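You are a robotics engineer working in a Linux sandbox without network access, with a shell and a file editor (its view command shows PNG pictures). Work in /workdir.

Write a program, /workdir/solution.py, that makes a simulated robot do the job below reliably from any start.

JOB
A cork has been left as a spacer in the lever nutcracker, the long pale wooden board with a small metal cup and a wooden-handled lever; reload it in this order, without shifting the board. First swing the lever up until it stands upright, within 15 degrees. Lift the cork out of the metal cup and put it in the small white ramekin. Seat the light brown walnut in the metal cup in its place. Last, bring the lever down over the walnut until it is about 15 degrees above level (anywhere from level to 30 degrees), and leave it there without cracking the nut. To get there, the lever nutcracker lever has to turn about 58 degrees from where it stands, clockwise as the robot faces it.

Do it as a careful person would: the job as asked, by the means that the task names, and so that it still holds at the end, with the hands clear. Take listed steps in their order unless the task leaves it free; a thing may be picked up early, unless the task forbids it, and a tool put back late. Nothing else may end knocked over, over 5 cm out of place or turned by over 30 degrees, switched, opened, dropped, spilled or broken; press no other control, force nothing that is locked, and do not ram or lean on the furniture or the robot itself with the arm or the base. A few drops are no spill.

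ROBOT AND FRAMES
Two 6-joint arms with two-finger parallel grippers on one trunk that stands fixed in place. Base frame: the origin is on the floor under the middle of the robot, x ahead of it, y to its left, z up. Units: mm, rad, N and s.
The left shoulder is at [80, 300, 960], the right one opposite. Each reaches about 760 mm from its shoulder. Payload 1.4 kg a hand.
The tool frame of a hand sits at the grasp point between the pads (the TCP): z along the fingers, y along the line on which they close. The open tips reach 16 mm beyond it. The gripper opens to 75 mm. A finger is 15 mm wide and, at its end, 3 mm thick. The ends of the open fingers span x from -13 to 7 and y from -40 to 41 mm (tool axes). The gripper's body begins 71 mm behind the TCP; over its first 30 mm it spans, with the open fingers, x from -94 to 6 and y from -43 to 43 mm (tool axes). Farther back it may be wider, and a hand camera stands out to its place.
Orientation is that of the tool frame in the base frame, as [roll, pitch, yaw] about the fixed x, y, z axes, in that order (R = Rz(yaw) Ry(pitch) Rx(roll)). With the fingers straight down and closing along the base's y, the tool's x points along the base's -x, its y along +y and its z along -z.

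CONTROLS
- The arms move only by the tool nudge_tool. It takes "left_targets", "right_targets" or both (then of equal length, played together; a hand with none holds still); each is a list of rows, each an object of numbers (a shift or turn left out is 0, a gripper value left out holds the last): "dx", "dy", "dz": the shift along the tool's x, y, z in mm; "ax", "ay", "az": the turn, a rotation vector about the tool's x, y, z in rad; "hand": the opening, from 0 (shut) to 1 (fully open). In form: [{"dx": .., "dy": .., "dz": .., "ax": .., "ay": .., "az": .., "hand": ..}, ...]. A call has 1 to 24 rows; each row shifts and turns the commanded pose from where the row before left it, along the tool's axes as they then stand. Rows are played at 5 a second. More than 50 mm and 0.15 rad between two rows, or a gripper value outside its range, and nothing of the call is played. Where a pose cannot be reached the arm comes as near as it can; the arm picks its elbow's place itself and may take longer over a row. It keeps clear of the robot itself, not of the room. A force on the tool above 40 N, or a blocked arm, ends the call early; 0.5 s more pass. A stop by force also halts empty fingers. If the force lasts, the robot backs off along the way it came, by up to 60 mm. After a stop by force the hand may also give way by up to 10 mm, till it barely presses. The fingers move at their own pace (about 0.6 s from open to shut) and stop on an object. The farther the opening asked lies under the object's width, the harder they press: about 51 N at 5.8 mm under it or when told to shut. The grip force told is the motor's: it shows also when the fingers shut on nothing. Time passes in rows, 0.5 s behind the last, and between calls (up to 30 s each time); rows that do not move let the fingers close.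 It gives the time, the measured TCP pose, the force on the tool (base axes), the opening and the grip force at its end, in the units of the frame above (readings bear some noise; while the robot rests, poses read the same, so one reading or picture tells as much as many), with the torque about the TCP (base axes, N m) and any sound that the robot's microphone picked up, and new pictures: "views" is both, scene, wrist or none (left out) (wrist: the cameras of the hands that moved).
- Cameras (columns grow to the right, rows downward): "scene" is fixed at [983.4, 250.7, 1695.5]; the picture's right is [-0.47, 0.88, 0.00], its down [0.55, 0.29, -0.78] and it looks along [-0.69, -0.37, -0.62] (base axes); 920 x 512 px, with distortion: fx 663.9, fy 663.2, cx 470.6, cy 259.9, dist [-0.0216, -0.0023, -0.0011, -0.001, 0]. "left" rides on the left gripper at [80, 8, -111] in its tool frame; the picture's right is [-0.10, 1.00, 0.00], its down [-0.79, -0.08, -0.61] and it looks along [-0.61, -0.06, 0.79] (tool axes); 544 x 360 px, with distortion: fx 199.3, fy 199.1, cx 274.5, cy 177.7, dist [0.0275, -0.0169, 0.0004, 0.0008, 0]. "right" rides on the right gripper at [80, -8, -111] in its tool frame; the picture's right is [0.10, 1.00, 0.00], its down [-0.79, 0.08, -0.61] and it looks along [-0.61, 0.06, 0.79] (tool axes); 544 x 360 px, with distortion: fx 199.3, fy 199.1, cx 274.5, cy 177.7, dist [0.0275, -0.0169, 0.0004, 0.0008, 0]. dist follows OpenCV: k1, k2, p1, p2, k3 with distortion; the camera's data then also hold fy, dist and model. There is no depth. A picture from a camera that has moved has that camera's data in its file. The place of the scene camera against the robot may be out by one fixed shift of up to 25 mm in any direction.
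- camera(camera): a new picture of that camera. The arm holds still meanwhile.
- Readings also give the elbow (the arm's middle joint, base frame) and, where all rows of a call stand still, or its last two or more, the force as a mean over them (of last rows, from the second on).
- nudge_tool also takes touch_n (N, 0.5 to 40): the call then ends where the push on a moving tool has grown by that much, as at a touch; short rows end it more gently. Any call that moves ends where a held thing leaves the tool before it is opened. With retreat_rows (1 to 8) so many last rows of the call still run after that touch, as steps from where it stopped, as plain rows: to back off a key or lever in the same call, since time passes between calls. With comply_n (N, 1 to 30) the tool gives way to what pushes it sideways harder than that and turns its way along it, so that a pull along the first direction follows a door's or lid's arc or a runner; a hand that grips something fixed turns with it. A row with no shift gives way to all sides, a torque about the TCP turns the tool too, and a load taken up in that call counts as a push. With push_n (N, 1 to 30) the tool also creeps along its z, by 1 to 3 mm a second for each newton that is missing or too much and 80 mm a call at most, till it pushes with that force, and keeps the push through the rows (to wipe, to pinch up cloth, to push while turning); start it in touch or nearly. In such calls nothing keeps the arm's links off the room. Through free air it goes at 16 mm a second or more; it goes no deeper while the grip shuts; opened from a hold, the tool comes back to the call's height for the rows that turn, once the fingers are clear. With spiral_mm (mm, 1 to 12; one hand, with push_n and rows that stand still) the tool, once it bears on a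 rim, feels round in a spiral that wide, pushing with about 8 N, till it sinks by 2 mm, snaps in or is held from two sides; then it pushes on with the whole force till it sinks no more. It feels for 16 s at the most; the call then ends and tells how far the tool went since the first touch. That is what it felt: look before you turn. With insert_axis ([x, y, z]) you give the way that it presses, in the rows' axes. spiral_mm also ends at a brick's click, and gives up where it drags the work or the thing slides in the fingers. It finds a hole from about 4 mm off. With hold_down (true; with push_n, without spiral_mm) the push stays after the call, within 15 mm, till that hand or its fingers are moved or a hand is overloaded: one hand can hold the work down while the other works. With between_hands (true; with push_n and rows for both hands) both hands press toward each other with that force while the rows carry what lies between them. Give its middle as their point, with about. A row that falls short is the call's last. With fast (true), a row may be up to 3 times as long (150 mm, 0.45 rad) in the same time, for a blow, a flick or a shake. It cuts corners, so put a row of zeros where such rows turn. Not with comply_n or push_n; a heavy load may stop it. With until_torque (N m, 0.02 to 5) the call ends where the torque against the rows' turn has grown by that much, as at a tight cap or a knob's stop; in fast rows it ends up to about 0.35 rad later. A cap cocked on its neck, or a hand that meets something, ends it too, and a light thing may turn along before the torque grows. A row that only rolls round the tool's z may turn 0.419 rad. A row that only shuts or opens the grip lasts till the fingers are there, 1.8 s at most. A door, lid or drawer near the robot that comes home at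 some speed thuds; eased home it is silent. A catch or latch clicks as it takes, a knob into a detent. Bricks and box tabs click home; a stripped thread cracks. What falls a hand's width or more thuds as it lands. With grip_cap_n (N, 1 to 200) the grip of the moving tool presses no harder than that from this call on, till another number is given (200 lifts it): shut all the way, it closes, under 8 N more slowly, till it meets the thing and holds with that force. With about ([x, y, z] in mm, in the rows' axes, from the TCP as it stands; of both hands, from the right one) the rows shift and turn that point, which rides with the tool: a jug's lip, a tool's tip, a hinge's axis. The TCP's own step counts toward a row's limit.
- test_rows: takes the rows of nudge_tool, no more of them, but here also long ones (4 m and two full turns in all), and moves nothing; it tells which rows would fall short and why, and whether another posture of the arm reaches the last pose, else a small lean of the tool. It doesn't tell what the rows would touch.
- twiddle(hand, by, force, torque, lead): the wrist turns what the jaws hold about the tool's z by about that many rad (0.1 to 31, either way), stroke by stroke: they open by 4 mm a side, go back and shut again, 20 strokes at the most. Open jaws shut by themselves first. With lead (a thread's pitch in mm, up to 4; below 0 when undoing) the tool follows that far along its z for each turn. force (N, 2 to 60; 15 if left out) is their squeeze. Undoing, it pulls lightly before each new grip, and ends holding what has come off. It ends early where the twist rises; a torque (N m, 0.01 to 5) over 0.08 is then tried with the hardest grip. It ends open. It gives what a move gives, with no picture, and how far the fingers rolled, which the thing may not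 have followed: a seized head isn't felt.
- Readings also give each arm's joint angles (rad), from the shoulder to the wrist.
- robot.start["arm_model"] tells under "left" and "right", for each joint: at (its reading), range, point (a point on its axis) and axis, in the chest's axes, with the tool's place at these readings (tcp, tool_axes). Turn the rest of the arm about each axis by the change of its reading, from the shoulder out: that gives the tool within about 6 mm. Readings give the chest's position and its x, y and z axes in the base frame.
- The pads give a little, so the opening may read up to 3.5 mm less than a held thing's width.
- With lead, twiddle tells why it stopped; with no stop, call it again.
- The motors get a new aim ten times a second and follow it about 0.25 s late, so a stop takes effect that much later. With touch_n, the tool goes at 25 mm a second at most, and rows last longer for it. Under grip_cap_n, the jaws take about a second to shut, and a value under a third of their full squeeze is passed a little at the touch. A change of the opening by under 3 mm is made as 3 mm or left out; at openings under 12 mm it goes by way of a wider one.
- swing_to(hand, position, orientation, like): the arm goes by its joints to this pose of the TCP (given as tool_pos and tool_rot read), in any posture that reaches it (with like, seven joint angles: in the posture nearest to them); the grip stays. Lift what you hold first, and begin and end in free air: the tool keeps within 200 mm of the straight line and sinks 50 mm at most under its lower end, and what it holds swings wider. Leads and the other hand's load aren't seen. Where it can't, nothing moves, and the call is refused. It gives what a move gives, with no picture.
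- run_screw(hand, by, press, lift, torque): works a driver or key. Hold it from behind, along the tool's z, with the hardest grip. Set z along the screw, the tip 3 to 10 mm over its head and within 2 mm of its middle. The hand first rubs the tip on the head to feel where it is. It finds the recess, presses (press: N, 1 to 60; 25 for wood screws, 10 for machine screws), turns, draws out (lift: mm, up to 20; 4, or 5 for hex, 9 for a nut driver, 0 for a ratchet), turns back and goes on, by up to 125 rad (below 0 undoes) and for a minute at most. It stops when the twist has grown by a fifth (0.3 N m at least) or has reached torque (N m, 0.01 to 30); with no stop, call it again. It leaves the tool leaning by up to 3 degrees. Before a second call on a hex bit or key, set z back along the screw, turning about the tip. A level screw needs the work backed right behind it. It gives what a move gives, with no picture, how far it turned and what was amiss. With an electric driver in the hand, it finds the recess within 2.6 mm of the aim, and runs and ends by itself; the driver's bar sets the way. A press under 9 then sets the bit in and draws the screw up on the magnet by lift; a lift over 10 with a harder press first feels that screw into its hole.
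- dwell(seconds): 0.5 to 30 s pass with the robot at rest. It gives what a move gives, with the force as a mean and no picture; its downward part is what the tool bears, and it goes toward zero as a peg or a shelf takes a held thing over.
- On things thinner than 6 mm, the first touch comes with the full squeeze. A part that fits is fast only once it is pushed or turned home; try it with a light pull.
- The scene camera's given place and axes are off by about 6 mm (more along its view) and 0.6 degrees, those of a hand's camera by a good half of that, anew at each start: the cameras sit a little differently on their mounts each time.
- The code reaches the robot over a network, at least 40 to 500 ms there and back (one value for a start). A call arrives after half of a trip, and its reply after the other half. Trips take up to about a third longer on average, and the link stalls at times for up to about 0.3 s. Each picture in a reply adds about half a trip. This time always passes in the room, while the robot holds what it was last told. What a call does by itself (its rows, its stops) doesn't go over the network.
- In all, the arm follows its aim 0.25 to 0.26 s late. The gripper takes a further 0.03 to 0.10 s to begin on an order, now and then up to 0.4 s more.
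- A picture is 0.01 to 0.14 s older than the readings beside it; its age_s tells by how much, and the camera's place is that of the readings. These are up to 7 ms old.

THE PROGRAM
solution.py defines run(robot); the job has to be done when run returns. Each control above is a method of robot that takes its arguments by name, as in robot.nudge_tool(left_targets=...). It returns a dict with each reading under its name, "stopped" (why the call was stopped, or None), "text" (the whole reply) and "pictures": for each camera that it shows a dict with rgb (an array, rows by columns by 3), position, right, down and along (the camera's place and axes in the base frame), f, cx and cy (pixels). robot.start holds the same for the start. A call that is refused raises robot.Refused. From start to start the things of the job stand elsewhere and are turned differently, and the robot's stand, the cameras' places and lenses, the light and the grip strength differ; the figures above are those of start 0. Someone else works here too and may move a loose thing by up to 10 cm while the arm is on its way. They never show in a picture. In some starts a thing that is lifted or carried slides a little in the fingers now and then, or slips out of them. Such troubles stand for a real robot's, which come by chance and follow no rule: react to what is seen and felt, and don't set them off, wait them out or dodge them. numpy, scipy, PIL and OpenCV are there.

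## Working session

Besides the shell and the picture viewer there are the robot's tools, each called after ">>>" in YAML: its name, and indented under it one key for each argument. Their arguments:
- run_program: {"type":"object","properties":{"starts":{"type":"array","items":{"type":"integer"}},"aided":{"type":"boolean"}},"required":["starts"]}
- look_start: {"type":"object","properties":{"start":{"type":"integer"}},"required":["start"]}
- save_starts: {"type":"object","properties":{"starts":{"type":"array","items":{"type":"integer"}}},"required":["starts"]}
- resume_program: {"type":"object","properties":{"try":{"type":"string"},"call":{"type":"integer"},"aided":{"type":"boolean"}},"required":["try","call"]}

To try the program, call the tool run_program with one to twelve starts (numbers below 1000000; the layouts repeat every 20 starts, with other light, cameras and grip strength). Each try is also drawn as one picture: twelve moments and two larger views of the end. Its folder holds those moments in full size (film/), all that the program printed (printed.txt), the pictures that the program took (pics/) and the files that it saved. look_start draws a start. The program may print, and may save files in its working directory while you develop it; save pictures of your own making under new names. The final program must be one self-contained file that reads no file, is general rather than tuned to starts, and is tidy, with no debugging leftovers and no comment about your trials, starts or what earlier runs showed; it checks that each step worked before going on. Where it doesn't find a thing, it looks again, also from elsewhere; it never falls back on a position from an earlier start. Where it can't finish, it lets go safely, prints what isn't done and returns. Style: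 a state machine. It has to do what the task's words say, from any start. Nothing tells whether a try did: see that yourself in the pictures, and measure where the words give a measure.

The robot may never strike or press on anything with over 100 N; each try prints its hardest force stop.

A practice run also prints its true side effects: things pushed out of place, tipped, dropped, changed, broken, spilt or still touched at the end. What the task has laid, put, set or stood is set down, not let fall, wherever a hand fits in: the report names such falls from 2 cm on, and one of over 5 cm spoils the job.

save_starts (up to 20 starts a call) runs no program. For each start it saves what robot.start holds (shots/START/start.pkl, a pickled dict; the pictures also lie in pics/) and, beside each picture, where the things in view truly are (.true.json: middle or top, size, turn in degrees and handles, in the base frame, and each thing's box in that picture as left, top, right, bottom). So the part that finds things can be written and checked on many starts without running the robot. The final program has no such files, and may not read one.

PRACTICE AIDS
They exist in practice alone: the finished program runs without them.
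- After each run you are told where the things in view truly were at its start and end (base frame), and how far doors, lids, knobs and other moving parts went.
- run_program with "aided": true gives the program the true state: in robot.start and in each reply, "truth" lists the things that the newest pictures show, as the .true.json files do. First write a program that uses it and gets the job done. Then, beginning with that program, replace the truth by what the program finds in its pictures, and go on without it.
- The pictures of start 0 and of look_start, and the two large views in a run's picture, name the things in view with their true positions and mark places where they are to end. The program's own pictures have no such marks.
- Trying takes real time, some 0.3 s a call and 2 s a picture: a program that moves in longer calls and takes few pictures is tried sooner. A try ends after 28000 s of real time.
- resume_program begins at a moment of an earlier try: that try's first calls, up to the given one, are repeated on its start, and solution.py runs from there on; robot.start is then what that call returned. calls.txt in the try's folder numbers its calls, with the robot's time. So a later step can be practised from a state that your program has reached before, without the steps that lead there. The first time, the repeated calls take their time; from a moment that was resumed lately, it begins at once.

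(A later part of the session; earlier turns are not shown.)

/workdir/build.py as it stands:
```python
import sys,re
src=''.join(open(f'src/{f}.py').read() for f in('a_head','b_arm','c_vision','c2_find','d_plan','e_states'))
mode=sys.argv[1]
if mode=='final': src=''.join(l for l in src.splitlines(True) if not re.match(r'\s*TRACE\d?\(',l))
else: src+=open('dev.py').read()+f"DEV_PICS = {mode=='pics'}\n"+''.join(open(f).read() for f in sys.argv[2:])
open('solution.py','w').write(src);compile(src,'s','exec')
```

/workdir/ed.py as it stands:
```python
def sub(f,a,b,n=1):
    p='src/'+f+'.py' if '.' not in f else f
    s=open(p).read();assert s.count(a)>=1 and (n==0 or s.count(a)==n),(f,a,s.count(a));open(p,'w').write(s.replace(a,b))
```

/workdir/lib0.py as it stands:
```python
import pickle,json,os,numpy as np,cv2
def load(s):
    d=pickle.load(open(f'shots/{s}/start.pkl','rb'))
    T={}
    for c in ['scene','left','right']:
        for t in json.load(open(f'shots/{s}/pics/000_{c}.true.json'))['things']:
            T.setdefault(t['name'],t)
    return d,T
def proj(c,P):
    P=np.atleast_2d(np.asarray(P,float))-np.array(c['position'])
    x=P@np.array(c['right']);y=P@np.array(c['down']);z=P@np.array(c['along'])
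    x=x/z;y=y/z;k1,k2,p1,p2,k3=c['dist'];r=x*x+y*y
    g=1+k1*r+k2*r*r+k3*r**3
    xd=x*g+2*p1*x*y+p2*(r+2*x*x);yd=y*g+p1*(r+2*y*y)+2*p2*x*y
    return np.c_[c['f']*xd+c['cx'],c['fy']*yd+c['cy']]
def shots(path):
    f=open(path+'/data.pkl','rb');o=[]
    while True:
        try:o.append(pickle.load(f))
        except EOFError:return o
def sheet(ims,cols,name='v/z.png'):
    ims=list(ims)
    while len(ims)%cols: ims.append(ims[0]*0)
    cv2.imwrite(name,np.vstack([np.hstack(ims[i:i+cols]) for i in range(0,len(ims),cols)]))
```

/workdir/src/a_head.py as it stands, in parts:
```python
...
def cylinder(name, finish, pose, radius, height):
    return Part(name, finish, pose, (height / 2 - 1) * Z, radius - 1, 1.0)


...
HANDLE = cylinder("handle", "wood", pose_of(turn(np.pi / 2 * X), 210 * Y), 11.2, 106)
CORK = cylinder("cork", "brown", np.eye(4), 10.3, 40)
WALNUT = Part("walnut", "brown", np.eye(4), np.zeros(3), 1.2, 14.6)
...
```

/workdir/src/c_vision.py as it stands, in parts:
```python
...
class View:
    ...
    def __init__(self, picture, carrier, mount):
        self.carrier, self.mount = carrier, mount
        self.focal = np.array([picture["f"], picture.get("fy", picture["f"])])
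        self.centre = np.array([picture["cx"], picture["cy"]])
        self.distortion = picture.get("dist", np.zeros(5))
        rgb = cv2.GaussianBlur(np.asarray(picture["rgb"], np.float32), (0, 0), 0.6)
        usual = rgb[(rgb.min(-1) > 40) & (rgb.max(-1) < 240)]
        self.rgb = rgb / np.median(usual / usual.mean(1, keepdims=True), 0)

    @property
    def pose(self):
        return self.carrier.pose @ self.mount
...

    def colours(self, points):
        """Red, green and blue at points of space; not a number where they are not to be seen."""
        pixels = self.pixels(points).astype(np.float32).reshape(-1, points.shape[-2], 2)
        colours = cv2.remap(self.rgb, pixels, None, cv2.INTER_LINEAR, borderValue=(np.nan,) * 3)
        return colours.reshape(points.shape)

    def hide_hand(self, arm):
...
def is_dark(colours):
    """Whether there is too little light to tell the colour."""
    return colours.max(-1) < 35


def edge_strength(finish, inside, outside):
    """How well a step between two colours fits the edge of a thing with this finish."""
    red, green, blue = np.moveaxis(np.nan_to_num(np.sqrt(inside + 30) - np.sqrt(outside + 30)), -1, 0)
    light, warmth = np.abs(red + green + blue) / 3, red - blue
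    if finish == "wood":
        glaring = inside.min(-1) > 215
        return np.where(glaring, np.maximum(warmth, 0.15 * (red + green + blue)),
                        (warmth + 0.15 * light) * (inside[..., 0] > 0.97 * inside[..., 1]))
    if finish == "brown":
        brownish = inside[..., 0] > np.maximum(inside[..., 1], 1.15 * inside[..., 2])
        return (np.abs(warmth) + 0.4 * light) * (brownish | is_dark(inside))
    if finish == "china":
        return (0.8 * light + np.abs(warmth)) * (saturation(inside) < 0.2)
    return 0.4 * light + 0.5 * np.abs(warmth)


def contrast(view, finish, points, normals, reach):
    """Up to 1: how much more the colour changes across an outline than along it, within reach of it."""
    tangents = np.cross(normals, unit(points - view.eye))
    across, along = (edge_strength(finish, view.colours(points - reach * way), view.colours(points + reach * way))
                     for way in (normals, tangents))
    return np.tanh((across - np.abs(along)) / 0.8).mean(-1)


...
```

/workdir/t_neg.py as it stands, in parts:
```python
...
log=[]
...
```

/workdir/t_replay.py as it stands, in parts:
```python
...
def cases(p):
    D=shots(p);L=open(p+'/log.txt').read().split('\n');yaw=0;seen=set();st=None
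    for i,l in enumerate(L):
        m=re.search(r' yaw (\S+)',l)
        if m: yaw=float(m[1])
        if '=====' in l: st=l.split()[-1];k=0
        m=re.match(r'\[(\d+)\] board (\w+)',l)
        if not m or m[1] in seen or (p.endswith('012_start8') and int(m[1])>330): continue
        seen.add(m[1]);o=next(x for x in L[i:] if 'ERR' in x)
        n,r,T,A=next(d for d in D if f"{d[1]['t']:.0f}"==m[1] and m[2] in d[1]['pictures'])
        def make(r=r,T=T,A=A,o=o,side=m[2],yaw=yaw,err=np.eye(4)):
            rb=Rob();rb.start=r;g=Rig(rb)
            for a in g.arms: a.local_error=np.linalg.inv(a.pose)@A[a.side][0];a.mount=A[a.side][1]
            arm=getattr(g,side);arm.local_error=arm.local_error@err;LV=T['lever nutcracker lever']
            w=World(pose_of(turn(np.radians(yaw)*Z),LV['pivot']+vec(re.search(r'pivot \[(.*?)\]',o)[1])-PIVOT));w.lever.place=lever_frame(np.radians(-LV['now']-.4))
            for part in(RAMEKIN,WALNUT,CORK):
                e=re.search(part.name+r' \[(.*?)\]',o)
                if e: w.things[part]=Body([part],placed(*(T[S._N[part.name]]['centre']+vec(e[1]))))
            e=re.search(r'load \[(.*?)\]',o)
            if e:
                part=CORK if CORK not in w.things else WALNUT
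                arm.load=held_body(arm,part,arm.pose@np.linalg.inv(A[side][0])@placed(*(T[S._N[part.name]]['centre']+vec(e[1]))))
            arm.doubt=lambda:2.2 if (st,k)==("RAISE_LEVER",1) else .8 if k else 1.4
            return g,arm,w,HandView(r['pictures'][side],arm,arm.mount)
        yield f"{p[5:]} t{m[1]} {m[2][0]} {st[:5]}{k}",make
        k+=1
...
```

View /workdir/v/z.png

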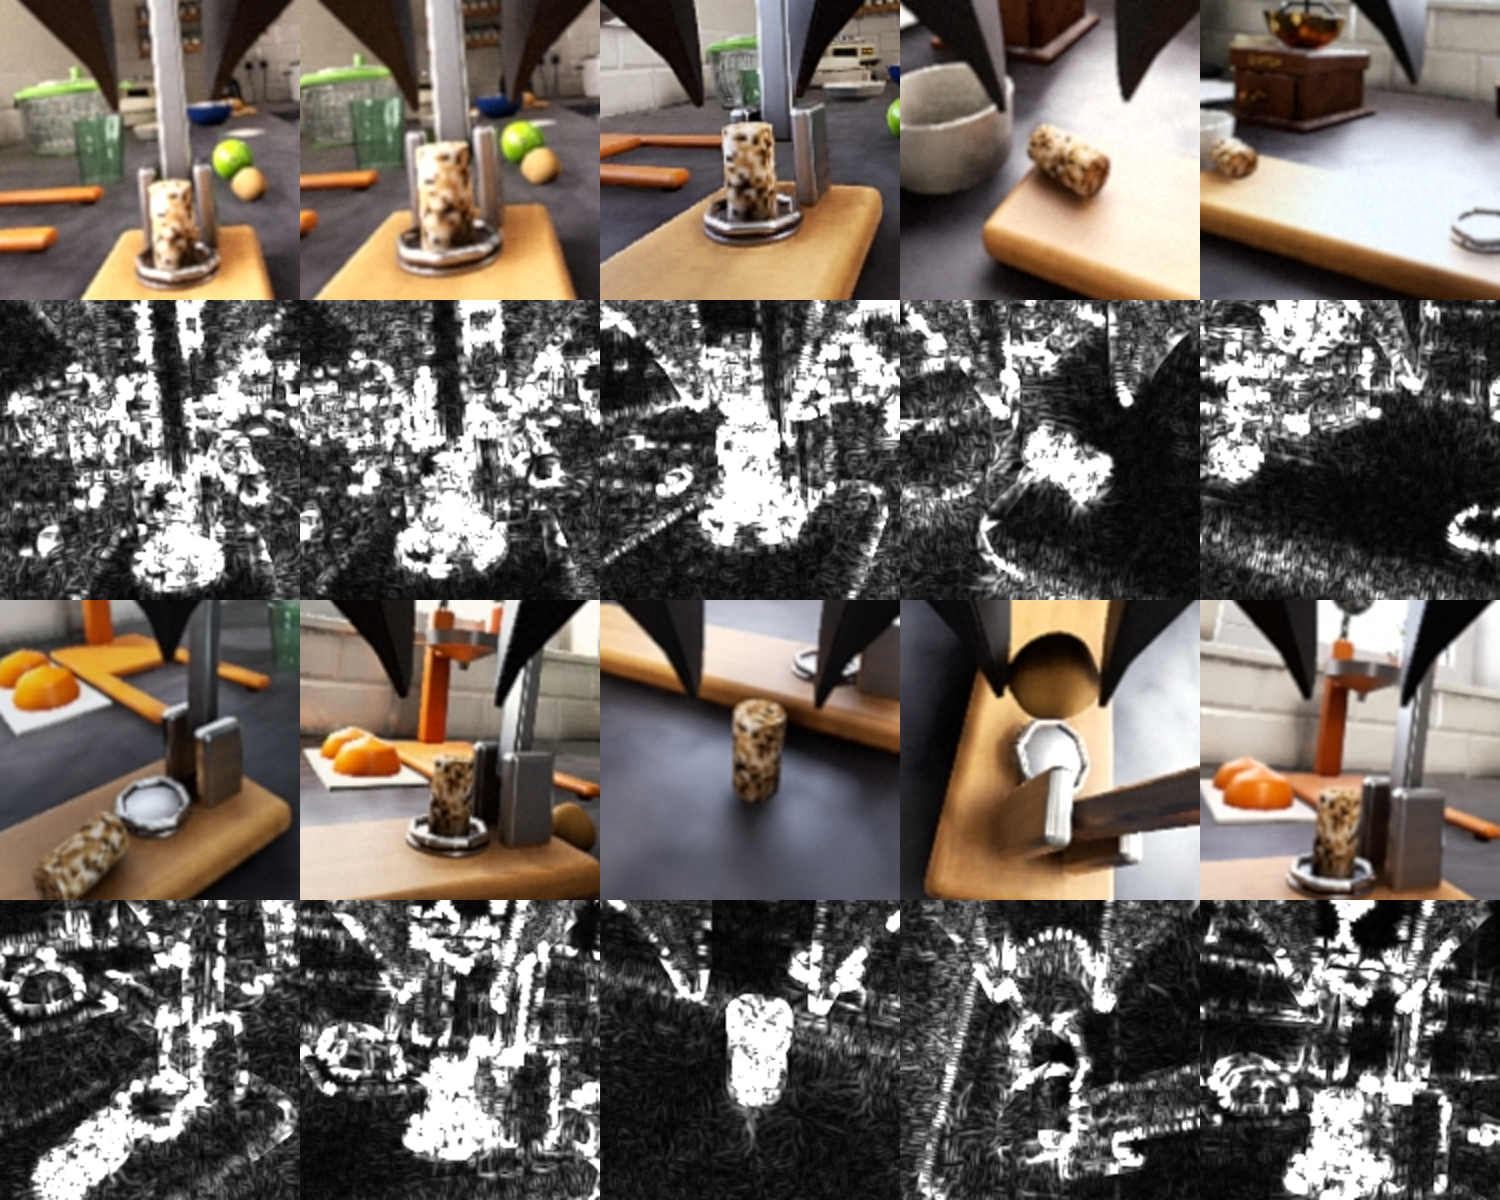

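```bash
cd /workdir && export OMP_NUM_THREADS=1 OPENBLAS_NUM_THREADS=1 && python - <<'E'
from ed import sub
sub('a_head','cylinder("cork", "brown"','cylinder("cork", "speckled"')
sub('c_vision','''        self.rgb = rgb / np.median(usual / usual.mean(1, keepdims=True), 0)
''','''        self.rgb = rgb / np.median(usual / usual.mean(1, keepdims=True), 0)
        cornerness = cv2.cornerMinEigenVal(np.log(rgb.mean(-1) + 25), 3)
        self.speckle = np.clip(20 * np.sqrt(np.abs(cornerness)) - 0.4, 0, 1)
''')
sub('c_vision','''    def colours(self, points):
        """Red, green and blue at points of space; not a number where they are not to be seen."""
        pixels = self.pixels(points).astype(np.float32).reshape(-1, points.shape[-2], 2)
        colours = cv2.remap(self.rgb, pixels, None, cv2.INTER_LINEAR, borderValue=(np.nan,) * 3)
        return colours.reshape(points.shape)
''','''    def sample(self, image, points, outside):
        pixels = self.pixels(points).astype(np.float32).reshape(-1, points.shape[-2], 2)
        values = cv2.remap(image, pixels, None, cv2.INTER_LINEAR, borderValue=(outside,) * 3)
        return values.reshape(points.shape[:-1] + image.shape[2:])

    def colours(self, points):
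        """Red, green and blue at points of space; not a number where they are not to be seen."""
        return self.sample(self.rgb, points, np.nan)
''')
sub('c_vision','''    if finish == "brown":
        brownish = inside[..., 0] > np.maximum(inside[..., 1], 1.15 * inside[..., 2])
        return (np.abs(warmth) + 0.4 * light) * (brownish | is_dark(inside))
''','''    if finish in ("brown", "speckled"):
        brownish = inside[..., 0] > np.maximum(inside[..., 1], 1.15 * inside[..., 2])
        bleached = (inside[..., 0] > 225) & (finish == "speckled")
        return (np.abs(warmth) + 0.4 * light) * (brownish | bleached | is_dark(inside))
''')
sub('c_vision','''    """Up to 1: how much more the colour changes across an outline than along it, within reach of it."""
''','''    """Up to 1: how much more the colour changes across an outline than along it, within reach of it.

    With a speckled thing, the speckles inside the outline count as much.
    """
''')
sub('c_vision','''    return np.tanh((across - np.abs(along)) / 0.8).mean(-1)
''','''    scores = np.tanh((across - np.abs(along)) / 0.8)
    if finish == "speckled":
        scores = scores / 2 + sum(view.sample(view.speckle, points - depth * normals, 0) for depth in (3, 7)) / 4
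    return scores.mean(-1)
''')
E
sed -i 's/if not m or m\[1\] in seen or/if not m or m[1] in seen or (p.endswith("014_start39") and int(m[1])>140) or/' t_replay.py
python build.py pics; (python t_thing.py cork runs/01[1-6]_* > v/c2.txt & python t_neg.py runs/01[1-3]_* | grep -E "cork (cup|board|counter) load None|^\(" ; wait); awk '{print}' v/c2.txt | grep -E "^016|^014|^n|[0-9]{2}\.[0-9] "
```

```text
011_start0 t128 r PICK1 cork counter load None [0.53, 1.0] [ 56.6 -27.1 -22.0] [177.6 -62.1   9.0]
011_start0 t200 l PUT2 cork cup load None [0.33, 0.94] [ 108.6 -350.2   24.1] [125.6 -46.2  34.1]
011_start13 t141 l PICK1 cork board load None [0.45, 0.86] [-18.1  14.3  -1.3] [ 118.9  149.3   29.7]
011_start17 t176 r PICK1 cork counter load None [0.28, 1.0] [ 69.6 -47.0 -24.9] [ 159.6   93.0    6.1]
011_start17 t426 l PUT2 cork cup load None [0.47, 0.92] [  65.4 -381.8   21.3] [  84.4  125.2   31.3]
011_start7 t208 l PUT2 cork cup load None [0.4, 0.93] [  11.0 -320.7   21.4] [ 142.0    8.3   31.4]
012_start1 t204 l PICK1 cork cup load None [0.37, 0.94] [ -99.5 -316.9   18.9] [ 85.5 -63.9  28.9]
012_start17 t149 r PICK1 cork counter load None [0.26, 0.65] [ 50.6 -16.6 -22.6] [ 140.6  123.4    8.4]
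012_start17 t232 r PUT2 cork counter load None [0.36, 0.86] [ 32.1  33.0   2.4] [  18.1  417.0    8.4]
012_start17 t243 l PICK0 cork cup load None [0.33, 0.81] [  85.1 -245.5   27.2] [  71.1  138.5   33.2]
012_start17 t327 l PUT2 cork cup load None [0.4, 0.99] [  74.1 -382.3   23.5] [  88.1  125.7   33.5]
012_start3 t174 l PUT2 cork cup load None [0.37, 0.73] [  26.6 -360.7   19.2] [ 128.6   44.3   29.2]
012_start6 t187 l PICK0 cork cup load None [0.27, 0.43] [ 150.5 -153.1   25.4] [ 177.5   36.9   31.4]
012_start6 t190 l PICK1 cork cup load None [0.28, 0.6] [ 140.0 -163.2   25.3] [ 167.0   26.8   31.3]
012_start8 t127 r PICK0 cork board load None [0.61, 0.97] [ 25.4 -13.5  -5.6] [  9.4  85.5  25.4]
012_start8 t136 r PICK1 cork board load None [0.69, 0.91] [-9.6  3.7 -5.1] [-25.6 102.7  25.9]
012_start8 t136 r PICK1 cork counter load None [0.47, 1.0] [ 67.9 -29.4 -27.8] [ 51.9  69.6   3.2]
012_start8 t320 l PUT2 cork cup load None [0.28, 0.81] [   3.5 -333.3   18.9] [-12.5  91.7  28.9]
013_start10 t188 l PUT2 cork cup load None [0.5, 0.9] [ 111.4 -245.4   23.7] [  98.4  196.6   33.7]
013_start12 t186 l PUT2 cork cup load None [0.35, 0.93] [ 100.1 -354.4   23.2] [ 133.1  169.6   33.2]
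013_start4 t216 l PUT2 cork cup load None [0.31, 0.61] [ -33.2 -313.8   20.6] [ 119.8  220.2   30.6]
013_start6 t136 r PICK1 cork counter load None [0.4, 1.0] [ 68.0 -34.2 -24.8] [ 235.0    1.8    6.2]
013_start8 t141 r PICK1 cork board load None [0.65, 0.91] [-8.5  6.4 -5.3] [-26.5 105.4  25.7]
013_start8 t202 r PUT2 cork counter load None [0.6, 0.92] [-15.1 -10.7  -2.9] [-137.1  239.3    3.1]
013_start8 t276 l PUT2 cork cup load None [0.3, 0.8] [  -1.5 -321.4   18.0] [-19.5 103.6  28.0]
013_start9 t184 l PUT2 cork cup load None [0.6, 0.67] [ 122.2 -303.7   18.0] [ 88.2  41.3  28.0]
('cork', 'board') 27 [  9.0  51.0  69.0] accepted 4.0
('cork', 'counter') 143 [  0.0  25.0  61.0] accepted 11.0
('cork', 'cup') 106 [ 18.0  38.0  60.0] accepted 28.0
('cork', 'ramekin') 3 [ 0.0  0.0  0.0] accepted 0.0
('walnut', 'board') 25 [ 18.0  50.0  68.0] accepted 4.0
('walnut', 'counter') 172 [  0.0  16.0  89.0] accepted 8.0
('walnut', 'cup') 100 [  9.0  32.0  75.0] accepted 2.0
012_start8 t204 r PUT2           counter True ev 0.73 brown 1.00 [-11.4 -14.9   0.5]
014_start28 t144 r PICK0         cup True ev 0.57 brown 1.00 [-0.9  1.5  0.2]
014_start28 t148 r PICK1         cup True ev 0.70 brown 0.99 [-1.3  2.9 -0.5]
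014_start34 t127 l PICK0         cup True ev 0.69 brown 0.91 [ 0.6  0.1  0.3]
014_start34 t136 l PICK1         cup True ev 0.71 brown 0.90 [ 1.0  0.8  0.5]
014_start36 t154 l PICK0         cup True ev 0.70 brown 0.93 [ 0.1 -0.9  0.2]
014_start36 t169 l PICK1         cup True ev 0.63 brown 0.88 [ 0.3 -1.0  0.3]
014_start36 t176 l PICK0         cup True ev 0.63 brown 0.96 [ 1.1 -3.2  0.0]
014_start36 t184 l PICK0         cup True ev 0.72 brown 0.90 [ 1.3 -1.5  0.3]
014_start36 t193 l PICK1         cup True ev 0.74 brown 0.87 [ 0.6 -1.8  0.8]
014_start38 t130 l PICK0         cup True ev 0.58 brown 0.97 [-0.3 -0.4  0.2]
014_start38 t140 l PICK1         cup True ev 0.62 brown 0.96 [-1.1 -0.5  0.7]
014_start39 t136 l PICK0         cup True ev 0.66 brown 1.00 [ 0.8 -0.5  0.3]
016_start35 t128 l PICK0         cup True ev 0.46 brown 0.82 [-9.4 -2.3  0.3]
016_start35 t133 l PICK1         cup True ev 0.63 brown 0.79 [ 0.7 -0.2 -0.6]
016_start35 t229 l PICK0         board True ev 0.67 brown 0.93 [ 0.8 -0.8 -0.8]
016_start35 t233 l PICK1         board True ev 0.66 brown 0.93 [ 0.6 -0.6 -0.7]
016_start39 t146 l PICK0         cup True ev 0.65 brown 1.00 [ 0.8 -0.8  0.4]
016_start39 t156 l PICK1         cup True ev 0.66 brown 0.96 [ 0.9 -0.5  0.5]
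016_start39 t229 l PICK0         board True ev 0.66 brown 1.00 [-0.6 -0.6 -0.3]
016_start39 t239 l PICK1         board True ev 0.59 brown 0.99 [-1.1 -0.7 -0.3]
016_start41 t126 l PICK0         cup True ev 0.69 brown 0.94 [ 0.3 -1.3  0.2]
016_start41 t135 l PICK1         cup True ev 0.63 brown 0.94 [ 0.5 -1.1  0.1]
016_start41 t206 l PICK0         counter True ev 0.71 brown 0.99 [ 1.9  1.1 -0.7]
016_start41 t216 l PICK1         counter True ev 0.74 brown 1.00 [ 1.6  1.3 -0.7]
016_start43 t135 l PICK0         cup True ev 0.71 brown 0.90 [-1.2 -0.1  0.1]
016_start43 t142 l PICK1         cup True ev 0.53 brown 0.87 [-0.8  1.4  0.2]
016_start43 t223 l PICK0         counter True ev 0.82 brown 0.97 [-3.4 -1.6  8.7]
016_start43 t227 l PICK1         counter True ev 0.73 brown 0.97 [-2.9 -2.7 -0.2]
n 78 ok 78.0 ev min/med 0.4560458913379962 0.704632998421317 rms [ 2.1  2.3  1.1]
```

```bash
cd /workdir && ls && wc -l src/*.py && cat src/a_head.py src/b_arm.py
```

```text
build.py
collect.py
crop.py
dev.py
ed.py
kin.py
lg
lgs
lib0.py
lib1.py
pics
plan0.py
runs
sh.py
shots
sight.pkl
solution.py
src
src_v1
src_v2
src_v3
start0
t2.py
t_col.py
t_find.py
t_fit.py
t_joint.py
t_lev.py
t_loc.py
t_model.py
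t_neg.py
t_obs.py
t_plan.py
t_replay.py
t_route.py
t_shape.py
t_sight.py
t_speck.py
t_surv2.py
t_survey.py
t_thing.py
v
x_survey.py
x_trouble.py
  166 src/a_head.py
  243 src/b_arm.py
  315 src/c2_find.py
  201 src/c_vision.py
  256 src/d_plan.py
  435 src/e_states.py
 1616 total
"""Reload the lever nutcracker: lever up, cork into the ramekin, walnut into the cup, lever down.

Lengths are in mm, forces in N, angles in rad unless they are said to be in degrees. Poses are 4x4
matrices. The nutcracker's frame lies on the counter under the hinge: x across the board, y along it.
"""
import enum
import functools
import itertools
from dataclasses import dataclass, replace

import cv2
import numpy as np
from scipy.spatial.distance import cdist
from scipy.spatial.transform import Rotation

X, Y, Z = np.eye(3)


class Setback(Exception):
    """A step did not work out; the state machine lets go, looks again and retries."""


# ---------------------------------------------------------------- geometry

def pose_of(rotation, position):
    rotation, position = np.asarray(rotation), np.asarray(position)
    pose = np.zeros(np.broadcast_shapes(rotation.shape[:-2], position.shape[:-1]) + (4, 4))
    pose[..., :3, :3], pose[..., :3, 3], pose[..., 3, 3] = rotation, position, 1
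    return pose


def turn(vector):
    return Rotation.from_rotvec(vector).as_matrix()


def turn_vector(rotation):
    return Rotation.from_matrix(rotation).as_rotvec()


def to_outer(pose, points):
    return np.asarray(points) @ pose[:3, :3].T + pose[:3, 3]


def to_inner(pose, points):
    return (np.asarray(points) - pose[:3, 3]) @ pose[:3, :3]


def shifted(pose, shift):
    return pose_of(pose[..., :3, :3], pose[..., :3, 3] + shift)


def length(vectors):
    return np.linalg.norm(vectors, axis=-1)


def unit(vectors):
    return vectors / np.maximum(length(vectors), 1e-12)[..., None]


def attitude(heading, tilt, lean=0.0):
    """Tool axes with the fingers tilted from straight down toward a heading (all in degrees)."""
    heading, tilt, lean = np.radians([heading, tilt, lean])
    return turn(heading * Z) @ turn(lean * X) @ turn(-tilt * Y) @ np.diag([-1.0, 1.0, -1.0])


def attitudes(headings, tilts, leans=(0,)):
    return np.array([attitude(*angles) for angles in itertools.product(headings, tilts, leans)])


def placed(x, y, z):
    return pose_of(np.eye(3), [x, y, z])


def grid(first, second):
    return np.array(list(itertools.product(first, second)), float)


# ---------------------------------------------------------------- the things of the job

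@dataclass(eq=False)
class Part:
    """A convex solid: a box, swept by a disc across its z and then by a ball."""
    name: str
    finish: str
    pose: np.ndarray
    half: np.ndarray
    radius: float = 0.0
    rounding: float = 0.0

    def distance(self, points):
        beyond = np.abs(to_inner(self.pose, points)) - self.half
        section = np.stack([length(np.maximum(beyond[..., :2], 0)) - self.radius, beyond[..., 2]], -1)
        return length(np.maximum(section, 0)) + np.minimum(section.max(-1), 0) - self.rounding

    def extent(self, direction):
        """How far it reaches from its middle along a direction, given in its own axes."""
        return np.abs(direction) @ self.half + self.radius * length(direction[..., :2]) + self.rounding

    def outline(self, eye, count):
        """Points spread over the silhouette as it is seen from eye, and their outward normals."""
        eye = to_inner(self.pose, eye)
        bounds = self.half + self.radius * (X + Y)
        sight = unit(np.clip(eye, -bounds, bounds) - eye)
        across = unit(np.cross(sight, np.eye(3)[np.abs(sight).argmin()]))
        angles = np.linspace(0, 2 * np.pi, 73)[:, None] + 0.01
        normals = sideways = np.cos(angles) * across + np.sin(angles) * np.cross(sight, across)
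        for _ in range(4):
            rays = (self.half * np.sign(normals) + self.radius * unit(normals * [1, 1, 0])
                    + self.rounding * normals - eye)
            normals = unit(sideways - ((sideways * rays).sum(1) / (rays @ sight))[:, None] * sight)
        way = np.r_[0, np.cumsum(length(np.diff(unit(rays), axis=0)) + 1e-9)]
        marks = (np.arange(count) + [[0.4], [0.6]]) / count * way[-1]
        nearness = np.interp(marks, way, 1 / length(rays))[..., None]
        before, after = np.stack([np.interp(marks, way, column) for column in unit(rays).T], -1) / nearness
        return to_outer(self.pose, eye + (before + after) / 2), unit(np.cross(after, before)) @ self.pose[:3, :3].T


@dataclass(eq=False)
class Body:
    """Parts that move together. Its place is given in its parent's frame, or else in the base frame."""
    parts: list
    place: np.ndarray
    parent: "Body" = None

    @property
    def pose(self):
        return self.parent.pose @ self.place if self.parent else self.place

    def solids(self):
        return [replace(part, pose=self.pose @ part.pose) for part in self.parts]


def rounded_box(name, finish, pose, half, rounding):
    return Part(name, finish, pose, np.array(half) - rounding, 0.0, rounding)


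def cylinder(name, finish, pose, radius, height):
    return Part(name, finish, pose, (height / 2 - 1) * Z, radius - 1, 1.0)


def ball(name, finish, pose, radius):
    return Part(name, finish, pose, np.zeros(3), 0.0, radius)


BOARD = rounded_box("board", "wood", placed(0, 118.5, 12.8), [45.3, 147, 9.5], 7)
FITTINGS = [rounded_box("near cheek", "metal", placed(-15, 1.5, 44), [4.8, 14.5, 24.5], 2),
            rounded_box("far cheek", "metal", placed(15, 1.5, 44), [4.8, 14.5, 24.5], 2),
            cylinder("cup", "metal", placed(0, 38, 26.2), 20.2, 5.6)]
BAR = rounded_box("bar", "metal", placed(0, 76, 0), [8, 81, 5.3], 1)
HANDLE = cylinder("handle", "wood", pose_of(turn(np.pi / 2 * X), 210 * Y), 11.2, 106)
CORK = cylinder("cork", "speckled", np.eye(4), 10.3, 40)
WALNUT = Part("walnut", "brown", np.eye(4), np.zeros(3), 1.2, 14.6)
RAMEKIN = cylinder("ramekin", "china", np.eye(4), 41.1, 46)

USUAL_COUNTER_HEIGHT = 910.0
BOARD_TOP = 22.0
CUP_FLOOR = np.array([0, 38, 25.0])
PIVOT = np.array([0, 0, 60.0])
RAMEKIN_WALL, RAMEKIN_FLOOR = 5.0, 4.0


def lever_frame(angle):
    """The lever in the nutcracker's frame: y along it, z the way in which it rises."""
    return pose_of(turn(np.multiply.outer(angle, X)), PIVOT)


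# ---------------------------------------------------------------- the arms

SHOULDER_OFFSET, UPPER_ARM, FOREARM, FOREARM_BEND, WRIST = 20.0, 264.0, 252.3, 0.2402, 74.0
TCP_FROM_WRIST = np.array([44.0, 0.0, 166.5])
JOINT_LOW = np.array([-2.2, -1.2, 0.58, -1.5, -1.45, -2.0])
JOINT_HIGH = np.array([2.2, 2.0, 2.8, 1.5, 1.45, 2.0])
JOINT_STOPS = np.array([[-2.5, -1.5, 0.45, -1.52, -1.52, -2.04], [2.5, 2.04, 3.0, 1.52, 1.52, 2.04]])
JOINT_STIFFNESS = np.array([80.0, 80.0, 80.0, 10.0, 10.0, 10.0]) * 1000
JOINT_FRICTION = np.array([0.004, 0.007, 0.007, 0.005, 0.005, 0.004])
JOINT_SLACK = np.array([0.012, 0.025, 0.022, 0.018, 0.015, 0.015])
FULL_OPENING = 75.0
# A finger's cross sections: tool z, tool x of its back edge, thickness. Its front edge is straight.
FINGER = [(15, -5, 3), (8, -11, 4), (0, -17, 5), (-10, -26, 6.5), (-20, -35, 10), (-30, -46, 14),
          (-40, -58, 17), (-48, -72, 20), (-57, -92, 22)]
FINGER_FRONT = 7.0


def hand_balls(sign, opening):
    """Balls (x, y, z, radius) in the tool's frame that outline the fingers, the body and the camera."""
    balls = []
    for (z, back, thickness), side in itertools.product(FINGER, (-1, 1)):
        count = int((FINGER_FRONT - back) / (thickness + 1)) + 1
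        balls += [(x, side * (opening + thickness) / 2, z, thickness / 2)
                  for x in np.linspace(back + 0.4 * thickness, FINGER_FRONT - 0.4 * thickness, count)]
    for z in (-68, -90):
        balls += [(x, y, z, 0) for x in np.linspace(-94, 6, 8) for y in (-43, 43)]
        balls += [(x, y, z, 0) for x in (-94, 6) for y in np.linspace(-29, 29, 5)]
    balls += [(-44, 0, z, 31) for z in (-105, -130, -155, -180)] + [(-83, 0, -100, 16)]
    balls += [(x, sign * 5, -123, 8) for x in range(0, 80, 18)] + [(89, sign * 9, -123, 18)]
    return np.array(balls, float)


class Arm:
    """Kinematics and motion of one arm.

    The joints act as springs between command and reading, and their readings are off by angles that are
    learnt from the hand's camera. Joint values are as read or commanded; tool poses are the true ones.
    """

    def __init__(self, rig, side):
        self.rig, self.side = rig, side
        self.sign = 1 if side == "left" else -1
        self.base = np.array([60.0, 300.0 * self.sign, 0.0]) + rig.reading["chest position"]
        self.command = self.joints
        self.lead_up, self.lead_down = JOINT_FRICTION, -JOINT_FRICTION
        self.sightings = [np.hstack([75 * np.eye(6), np.zeros((6, 1))])]
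        self.sighted_postures = []
        self.offsets, self.local_error = np.zeros(6), np.eye(4)
        self.failed_attitudes = []
        self.mount = None
        self.load = None

    @property
    def read_pose(self):
        reading = self.rig.reading
        return pose_of(Rotation.from_euler("xyz", reading[self.side + "_tool_rot"]).as_matrix(),
                       reading[self.side + "_tool_pos"])

    @property
    def joints(self):
        return self.invert(self.read_pose)

    @property
    def pose(self):
        return self.tool_at(self.joints)

    @property
    def opening(self):
        return self.rig.reading[self.side + "_width"]

    def invert(self, pose):
        """Swivel, shoulder, elbow, wrist pitch, yaw and roll; the elbow is straight if out of reach."""
        tool_x, tool_z = pose[..., :3, 0], pose[..., :3, 2]
        wrist = pose[..., :3, 3] - pose[..., :3, :3] @ TCP_FROM_WRIST - self.base
        ahead = unit(wrist * [1, 1, 0])
        yaw = np.arcsin(np.clip((tool_z * np.cross(Z, ahead)).sum(-1), -1, 1))
        pitch = np.arctan2((tool_z * ahead).sum(-1), tool_z[..., 2]) % (2 * np.pi)
        out = length(wrist[..., :2]) - SHOULDER_OFFSET - WRIST * np.sin(pitch)
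        up = wrist[..., 2] - WRIST * np.cos(pitch)
        bend = np.arccos(np.clip((out ** 2 + up ** 2 - UPPER_ARM ** 2 - FOREARM ** 2)
                                 / (2 * UPPER_ARM * FOREARM), -1, 1))
        shoulder = np.arctan2(out, up) - np.arctan2(FOREARM * np.sin(bend), UPPER_ARM + FOREARM * np.cos(bend))
        elbow = bend + FOREARM_BEND
        unrolled = np.cos(pitch)[..., None] * ahead - np.sin(pitch)[..., None] * Z
        roll = np.arctan2((np.cross(unrolled, tool_x) * tool_z).sum(-1), (unrolled * tool_x).sum(-1))
        swivel = np.arctan2(ahead[..., 1], ahead[..., 0])
        return np.stack([swivel, shoulder, elbow, pitch - shoulder - elbow, yaw, roll], -1)

    def chain(self, joints):
        """The tool's pose, and the places of shoulder, elbow, pitch joint and yaw motor."""
        swivel, shoulder, elbow, wrist, yaw, roll = np.moveaxis(joints, -1, 0)[..., None]
        ahead = np.cos(swivel) * X + np.sin(swivel) * Y

        def along(angle):
            return np.sin(angle) * ahead + np.cos(angle) * Z

        pitch = shoulder + elbow + wrist
        at_shoulder = self.base + SHOULDER_OFFSET * ahead
        at_elbow = at_shoulder + UPPER_ARM * along(shoulder)
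        at_pitch = at_elbow + FOREARM * along(shoulder + elbow - FOREARM_BEND)
        at_wrist = at_pitch + WRIST * along(pitch)
        unrolled = along(pitch + np.pi / 2)
        tool_z = np.cos(yaw) * along(pitch) + np.sin(yaw) * np.cross(Z, ahead)
        tool_x = np.cos(roll) * unrolled + np.sin(roll) * np.cross(tool_z, unrolled)
        axes = np.stack([tool_x, np.cross(tool_z, tool_x), tool_z], -1)
        at_motor = at_wrist - 63 * unrolled
        return pose_of(axes, at_wrist + axes @ TCP_FROM_WRIST), (at_shoulder, at_elbow, at_pitch, at_motor)

    def tool_at(self, joints):
        return self.chain(joints + self.offsets)[0] @ self.local_error

    def solve(self, pose):
        return self.invert(pose @ np.linalg.inv(self.local_error)) - self.offsets

    def room(self, joints):
        """How far the joints are from their limits; below 0 the posture is not to be used."""
        low = JOINT_LOW + np.maximum(-self.offsets * np.eye(6)[2], 0)
        return np.minimum(joints - low, JOINT_HIGH - joints).min(-1)

    def learn(self, joints, seen):
        """Take in that the tool was seen at a pose while the joints read so."""
        step = 1e-4
        modelled = self.chain(joints + self.offsets)[0]
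        poses = np.vstack([self.chain(joints + self.offsets + step * np.eye(6))[0], [seen]])
        errors = np.hstack([poses[:, :3, 3] - modelled[:3, 3], 200 * turn_vector(modelled[:3, :3].T @ poses[:, :3, :3])])
        gains = errors[:6].T / step
        self.sightings.append(np.column_stack([gains, errors[6] + gains @ self.offsets]))
        equations = np.vstack(self.sightings)
        self.offsets = np.linalg.lstsq(equations[:, :6], equations[:, 6], rcond=None)[0]
        self.local_error = np.linalg.inv(self.chain(joints + self.offsets)[0]) @ seen
        self.sighted_postures.append(joints)

    def doubt(self):
        """A factor of about 1 on the errors to be expected; it grows away from the postures that were seen."""
        return 0.6 + 1.3 * min([np.abs(self.joints - joints).max() for joints in self.sighted_postures] + [1.3])

    def balls(self, joints, opening):
        """Middles and radii of balls that outline the whole arm."""
        pose, (shoulder, elbow, pitch, motor) = self.chain(joints + self.offsets)
        pose = pose @ self.local_error
        hand = hand_balls(self.sign, opening)
        links = [motor] + [a + (b - a) * share for a, b in ((shoulder, elbow), (elbow, pitch))
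                           for share in (0.2, 0.4, 0.6, 0.8, 1.0)]
        middles = hand[:, :3] @ np.swapaxes(pose[..., :3, :3], -1, -2) + pose[..., None, :3, 3]
        return np.concatenate([middles, np.stack(links, -2)], -2), np.r_[hand[:, 3], np.full(len(links), 44.0)]

    def pressing(self, pose, force, point):
        """The joint command that makes the arm, held at a pose, exert a force at a point."""
        joints, step = self.solve(pose), 1e-5
        local = np.append(to_inner(pose, point), 1)
        motion = (self.tool_at(joints + step * np.eye(6)) - self.tool_at(joints)) @ local / step
        return joints + motion[:, :3] @ force / JOINT_STIFFNESS

    def follow(self, path, pace):
        """Command a path of joint values, easing in and out, at about pace mm a row."""
        path = np.vstack([self.command, np.clip(path, *JOINT_STOPS)])
        fine = np.vstack([np.linspace(a, b, 12, endpoint=False) for a, b in zip(path, path[1:])] + [path[-1]])
        poses = self.chain(fine)[0]
        steps = np.linalg.inv(poses[:-1]) @ poses[1:]
        effort = np.maximum(length(steps[:, :3, 3]), 340 * length(turn_vector(steps[:, :3, :3])))
        way = np.r_[0, np.cumsum(effort + 1e-9)]
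        count = int(way[-1] / pace) + (3 if way[-1] > pace else 1)
        speed = np.minimum(np.minimum(np.arange(count), np.arange(count)[::-1]) + 1, 3)
        marks = np.r_[0, np.cumsum(speed)] / speed.sum() * way[-1]
        stations = np.stack([np.interp(marks, way, column) for column in fine.T], -1)
        poses = self.chain(stations)[0]
        steps = np.linalg.inv(poses[:-1]) @ poses[1:]
        rows = [dict(zip(("dx", "dy", "dz", "ax", "ay", "az"), row))
                for row in np.hstack([steps[:, :3, 3], turn_vector(steps[:, :3, :3])]).tolist()]
        for first in range(0, len(rows), 24):
            reply = self.rig.nudge(**{self.side + "_targets": rows[first:first + 24]})
            if reply["stopped"] or "out of reach" in reply["text"]:
                self.command = self.joints
                raise Setback(f"the {self.side} arm was held up ({reply['stopped'] or reply['text']})")
        self.command = path[-1]

    def swing(self, route, pace):
        """Move through free air, where the command can differ from the reading only by the joints' slack."""
        self.follow(route, pace)
        self.command = self.joints + np.clip(self.command - self.joints, -JOINT_SLACK, JOINT_SLACK)

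    def straight(self, goal, pace=15.0):
        """Move the tool along a straight line."""
        start = self.pose
        shares = np.linspace(0, 1, 7)[1:, None]
        rotation = start[:3, :3] @ turn(shares * turn_vector(start[:3, :3].T @ goal[:3, :3]))
        path = self.solve(pose_of(rotation, start[:3, 3] + shares * (goal[:3, 3] - start[:3, 3])))
        self.follow(path, pace)

    def settle(self, goal, tolerance=1.0):
        """Bring the reading onto a nearby goal, leading each joint by what its friction takes."""
        wanted = self.solve(goal)
        for _ in range(5):
            if length(self.pose[:3, 3] - goal[:3, 3]) < tolerance:
                break
            before = self.joints
            lag, lead = wanted - before, self.command - before
            lead = np.where(lag > 0, np.maximum(lead, self.lead_up), np.minimum(lead, self.lead_down))
            lead = np.where(np.abs(lag) < 0.0007, (self.lead_up + self.lead_down) / 2, lead)
            self.follow(wanted + np.clip(lead, -0.035, 0.035), 6.0)
            moved, lead = self.joints - before, self.command - self.joints
            self.lead_up = np.where(moved > 0.002, lead, self.lead_up)
            self.lead_down = np.where(moved < -0.002, lead, self.lead_down)

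    def go_exactly(self, goal, pace=15.0):
        self.straight(goal, pace)
        self.settle(goal)

    def set_fingers(self, opening, force=200.0):
        self.rig.nudge(**{self.side + "_targets": [{"hand": opening / FULL_OPENING}, {}, {}]}, grip_cap_n=force)


class Rig:
    """The robot with its latest readings."""

    def __init__(self, robot):
        self.robot, self.reading = robot, robot.start
        self.arms = self.left, self.right = Arm(self, "left"), Arm(self, "right")

    def other(self, arm):
        return self.right if arm is self.left else self.left

    def nudge(self, **arguments):
        try:
            self.reading = self.robot.nudge_tool(**arguments)
        except self.robot.Refused as refusal:
            raise Setback(f"a move was refused ({refusal})") from refusal
        return self.reading

    def look(self, arms, scene=False):
        """New views from some hands, and after them the scene camera's if it is asked for."""
        still = {arm.side + "_targets": [{}] for arm in arms}
        pictures = self.nudge(**still, views="both" if scene else "wrist")["pictures"]
        views = []
        for arm in arms:
            picture = pictures[arm.side]
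            mount = np.linalg.inv(arm.read_pose) @ camera_pose(picture) if arm.mount is None else arm.mount
            views.append(HandView(picture, arm, mount))
        if scene:
            views.append(View(pictures["scene"], Body([], camera_pose(pictures["scene"])), np.eye(4)))
        return views
```

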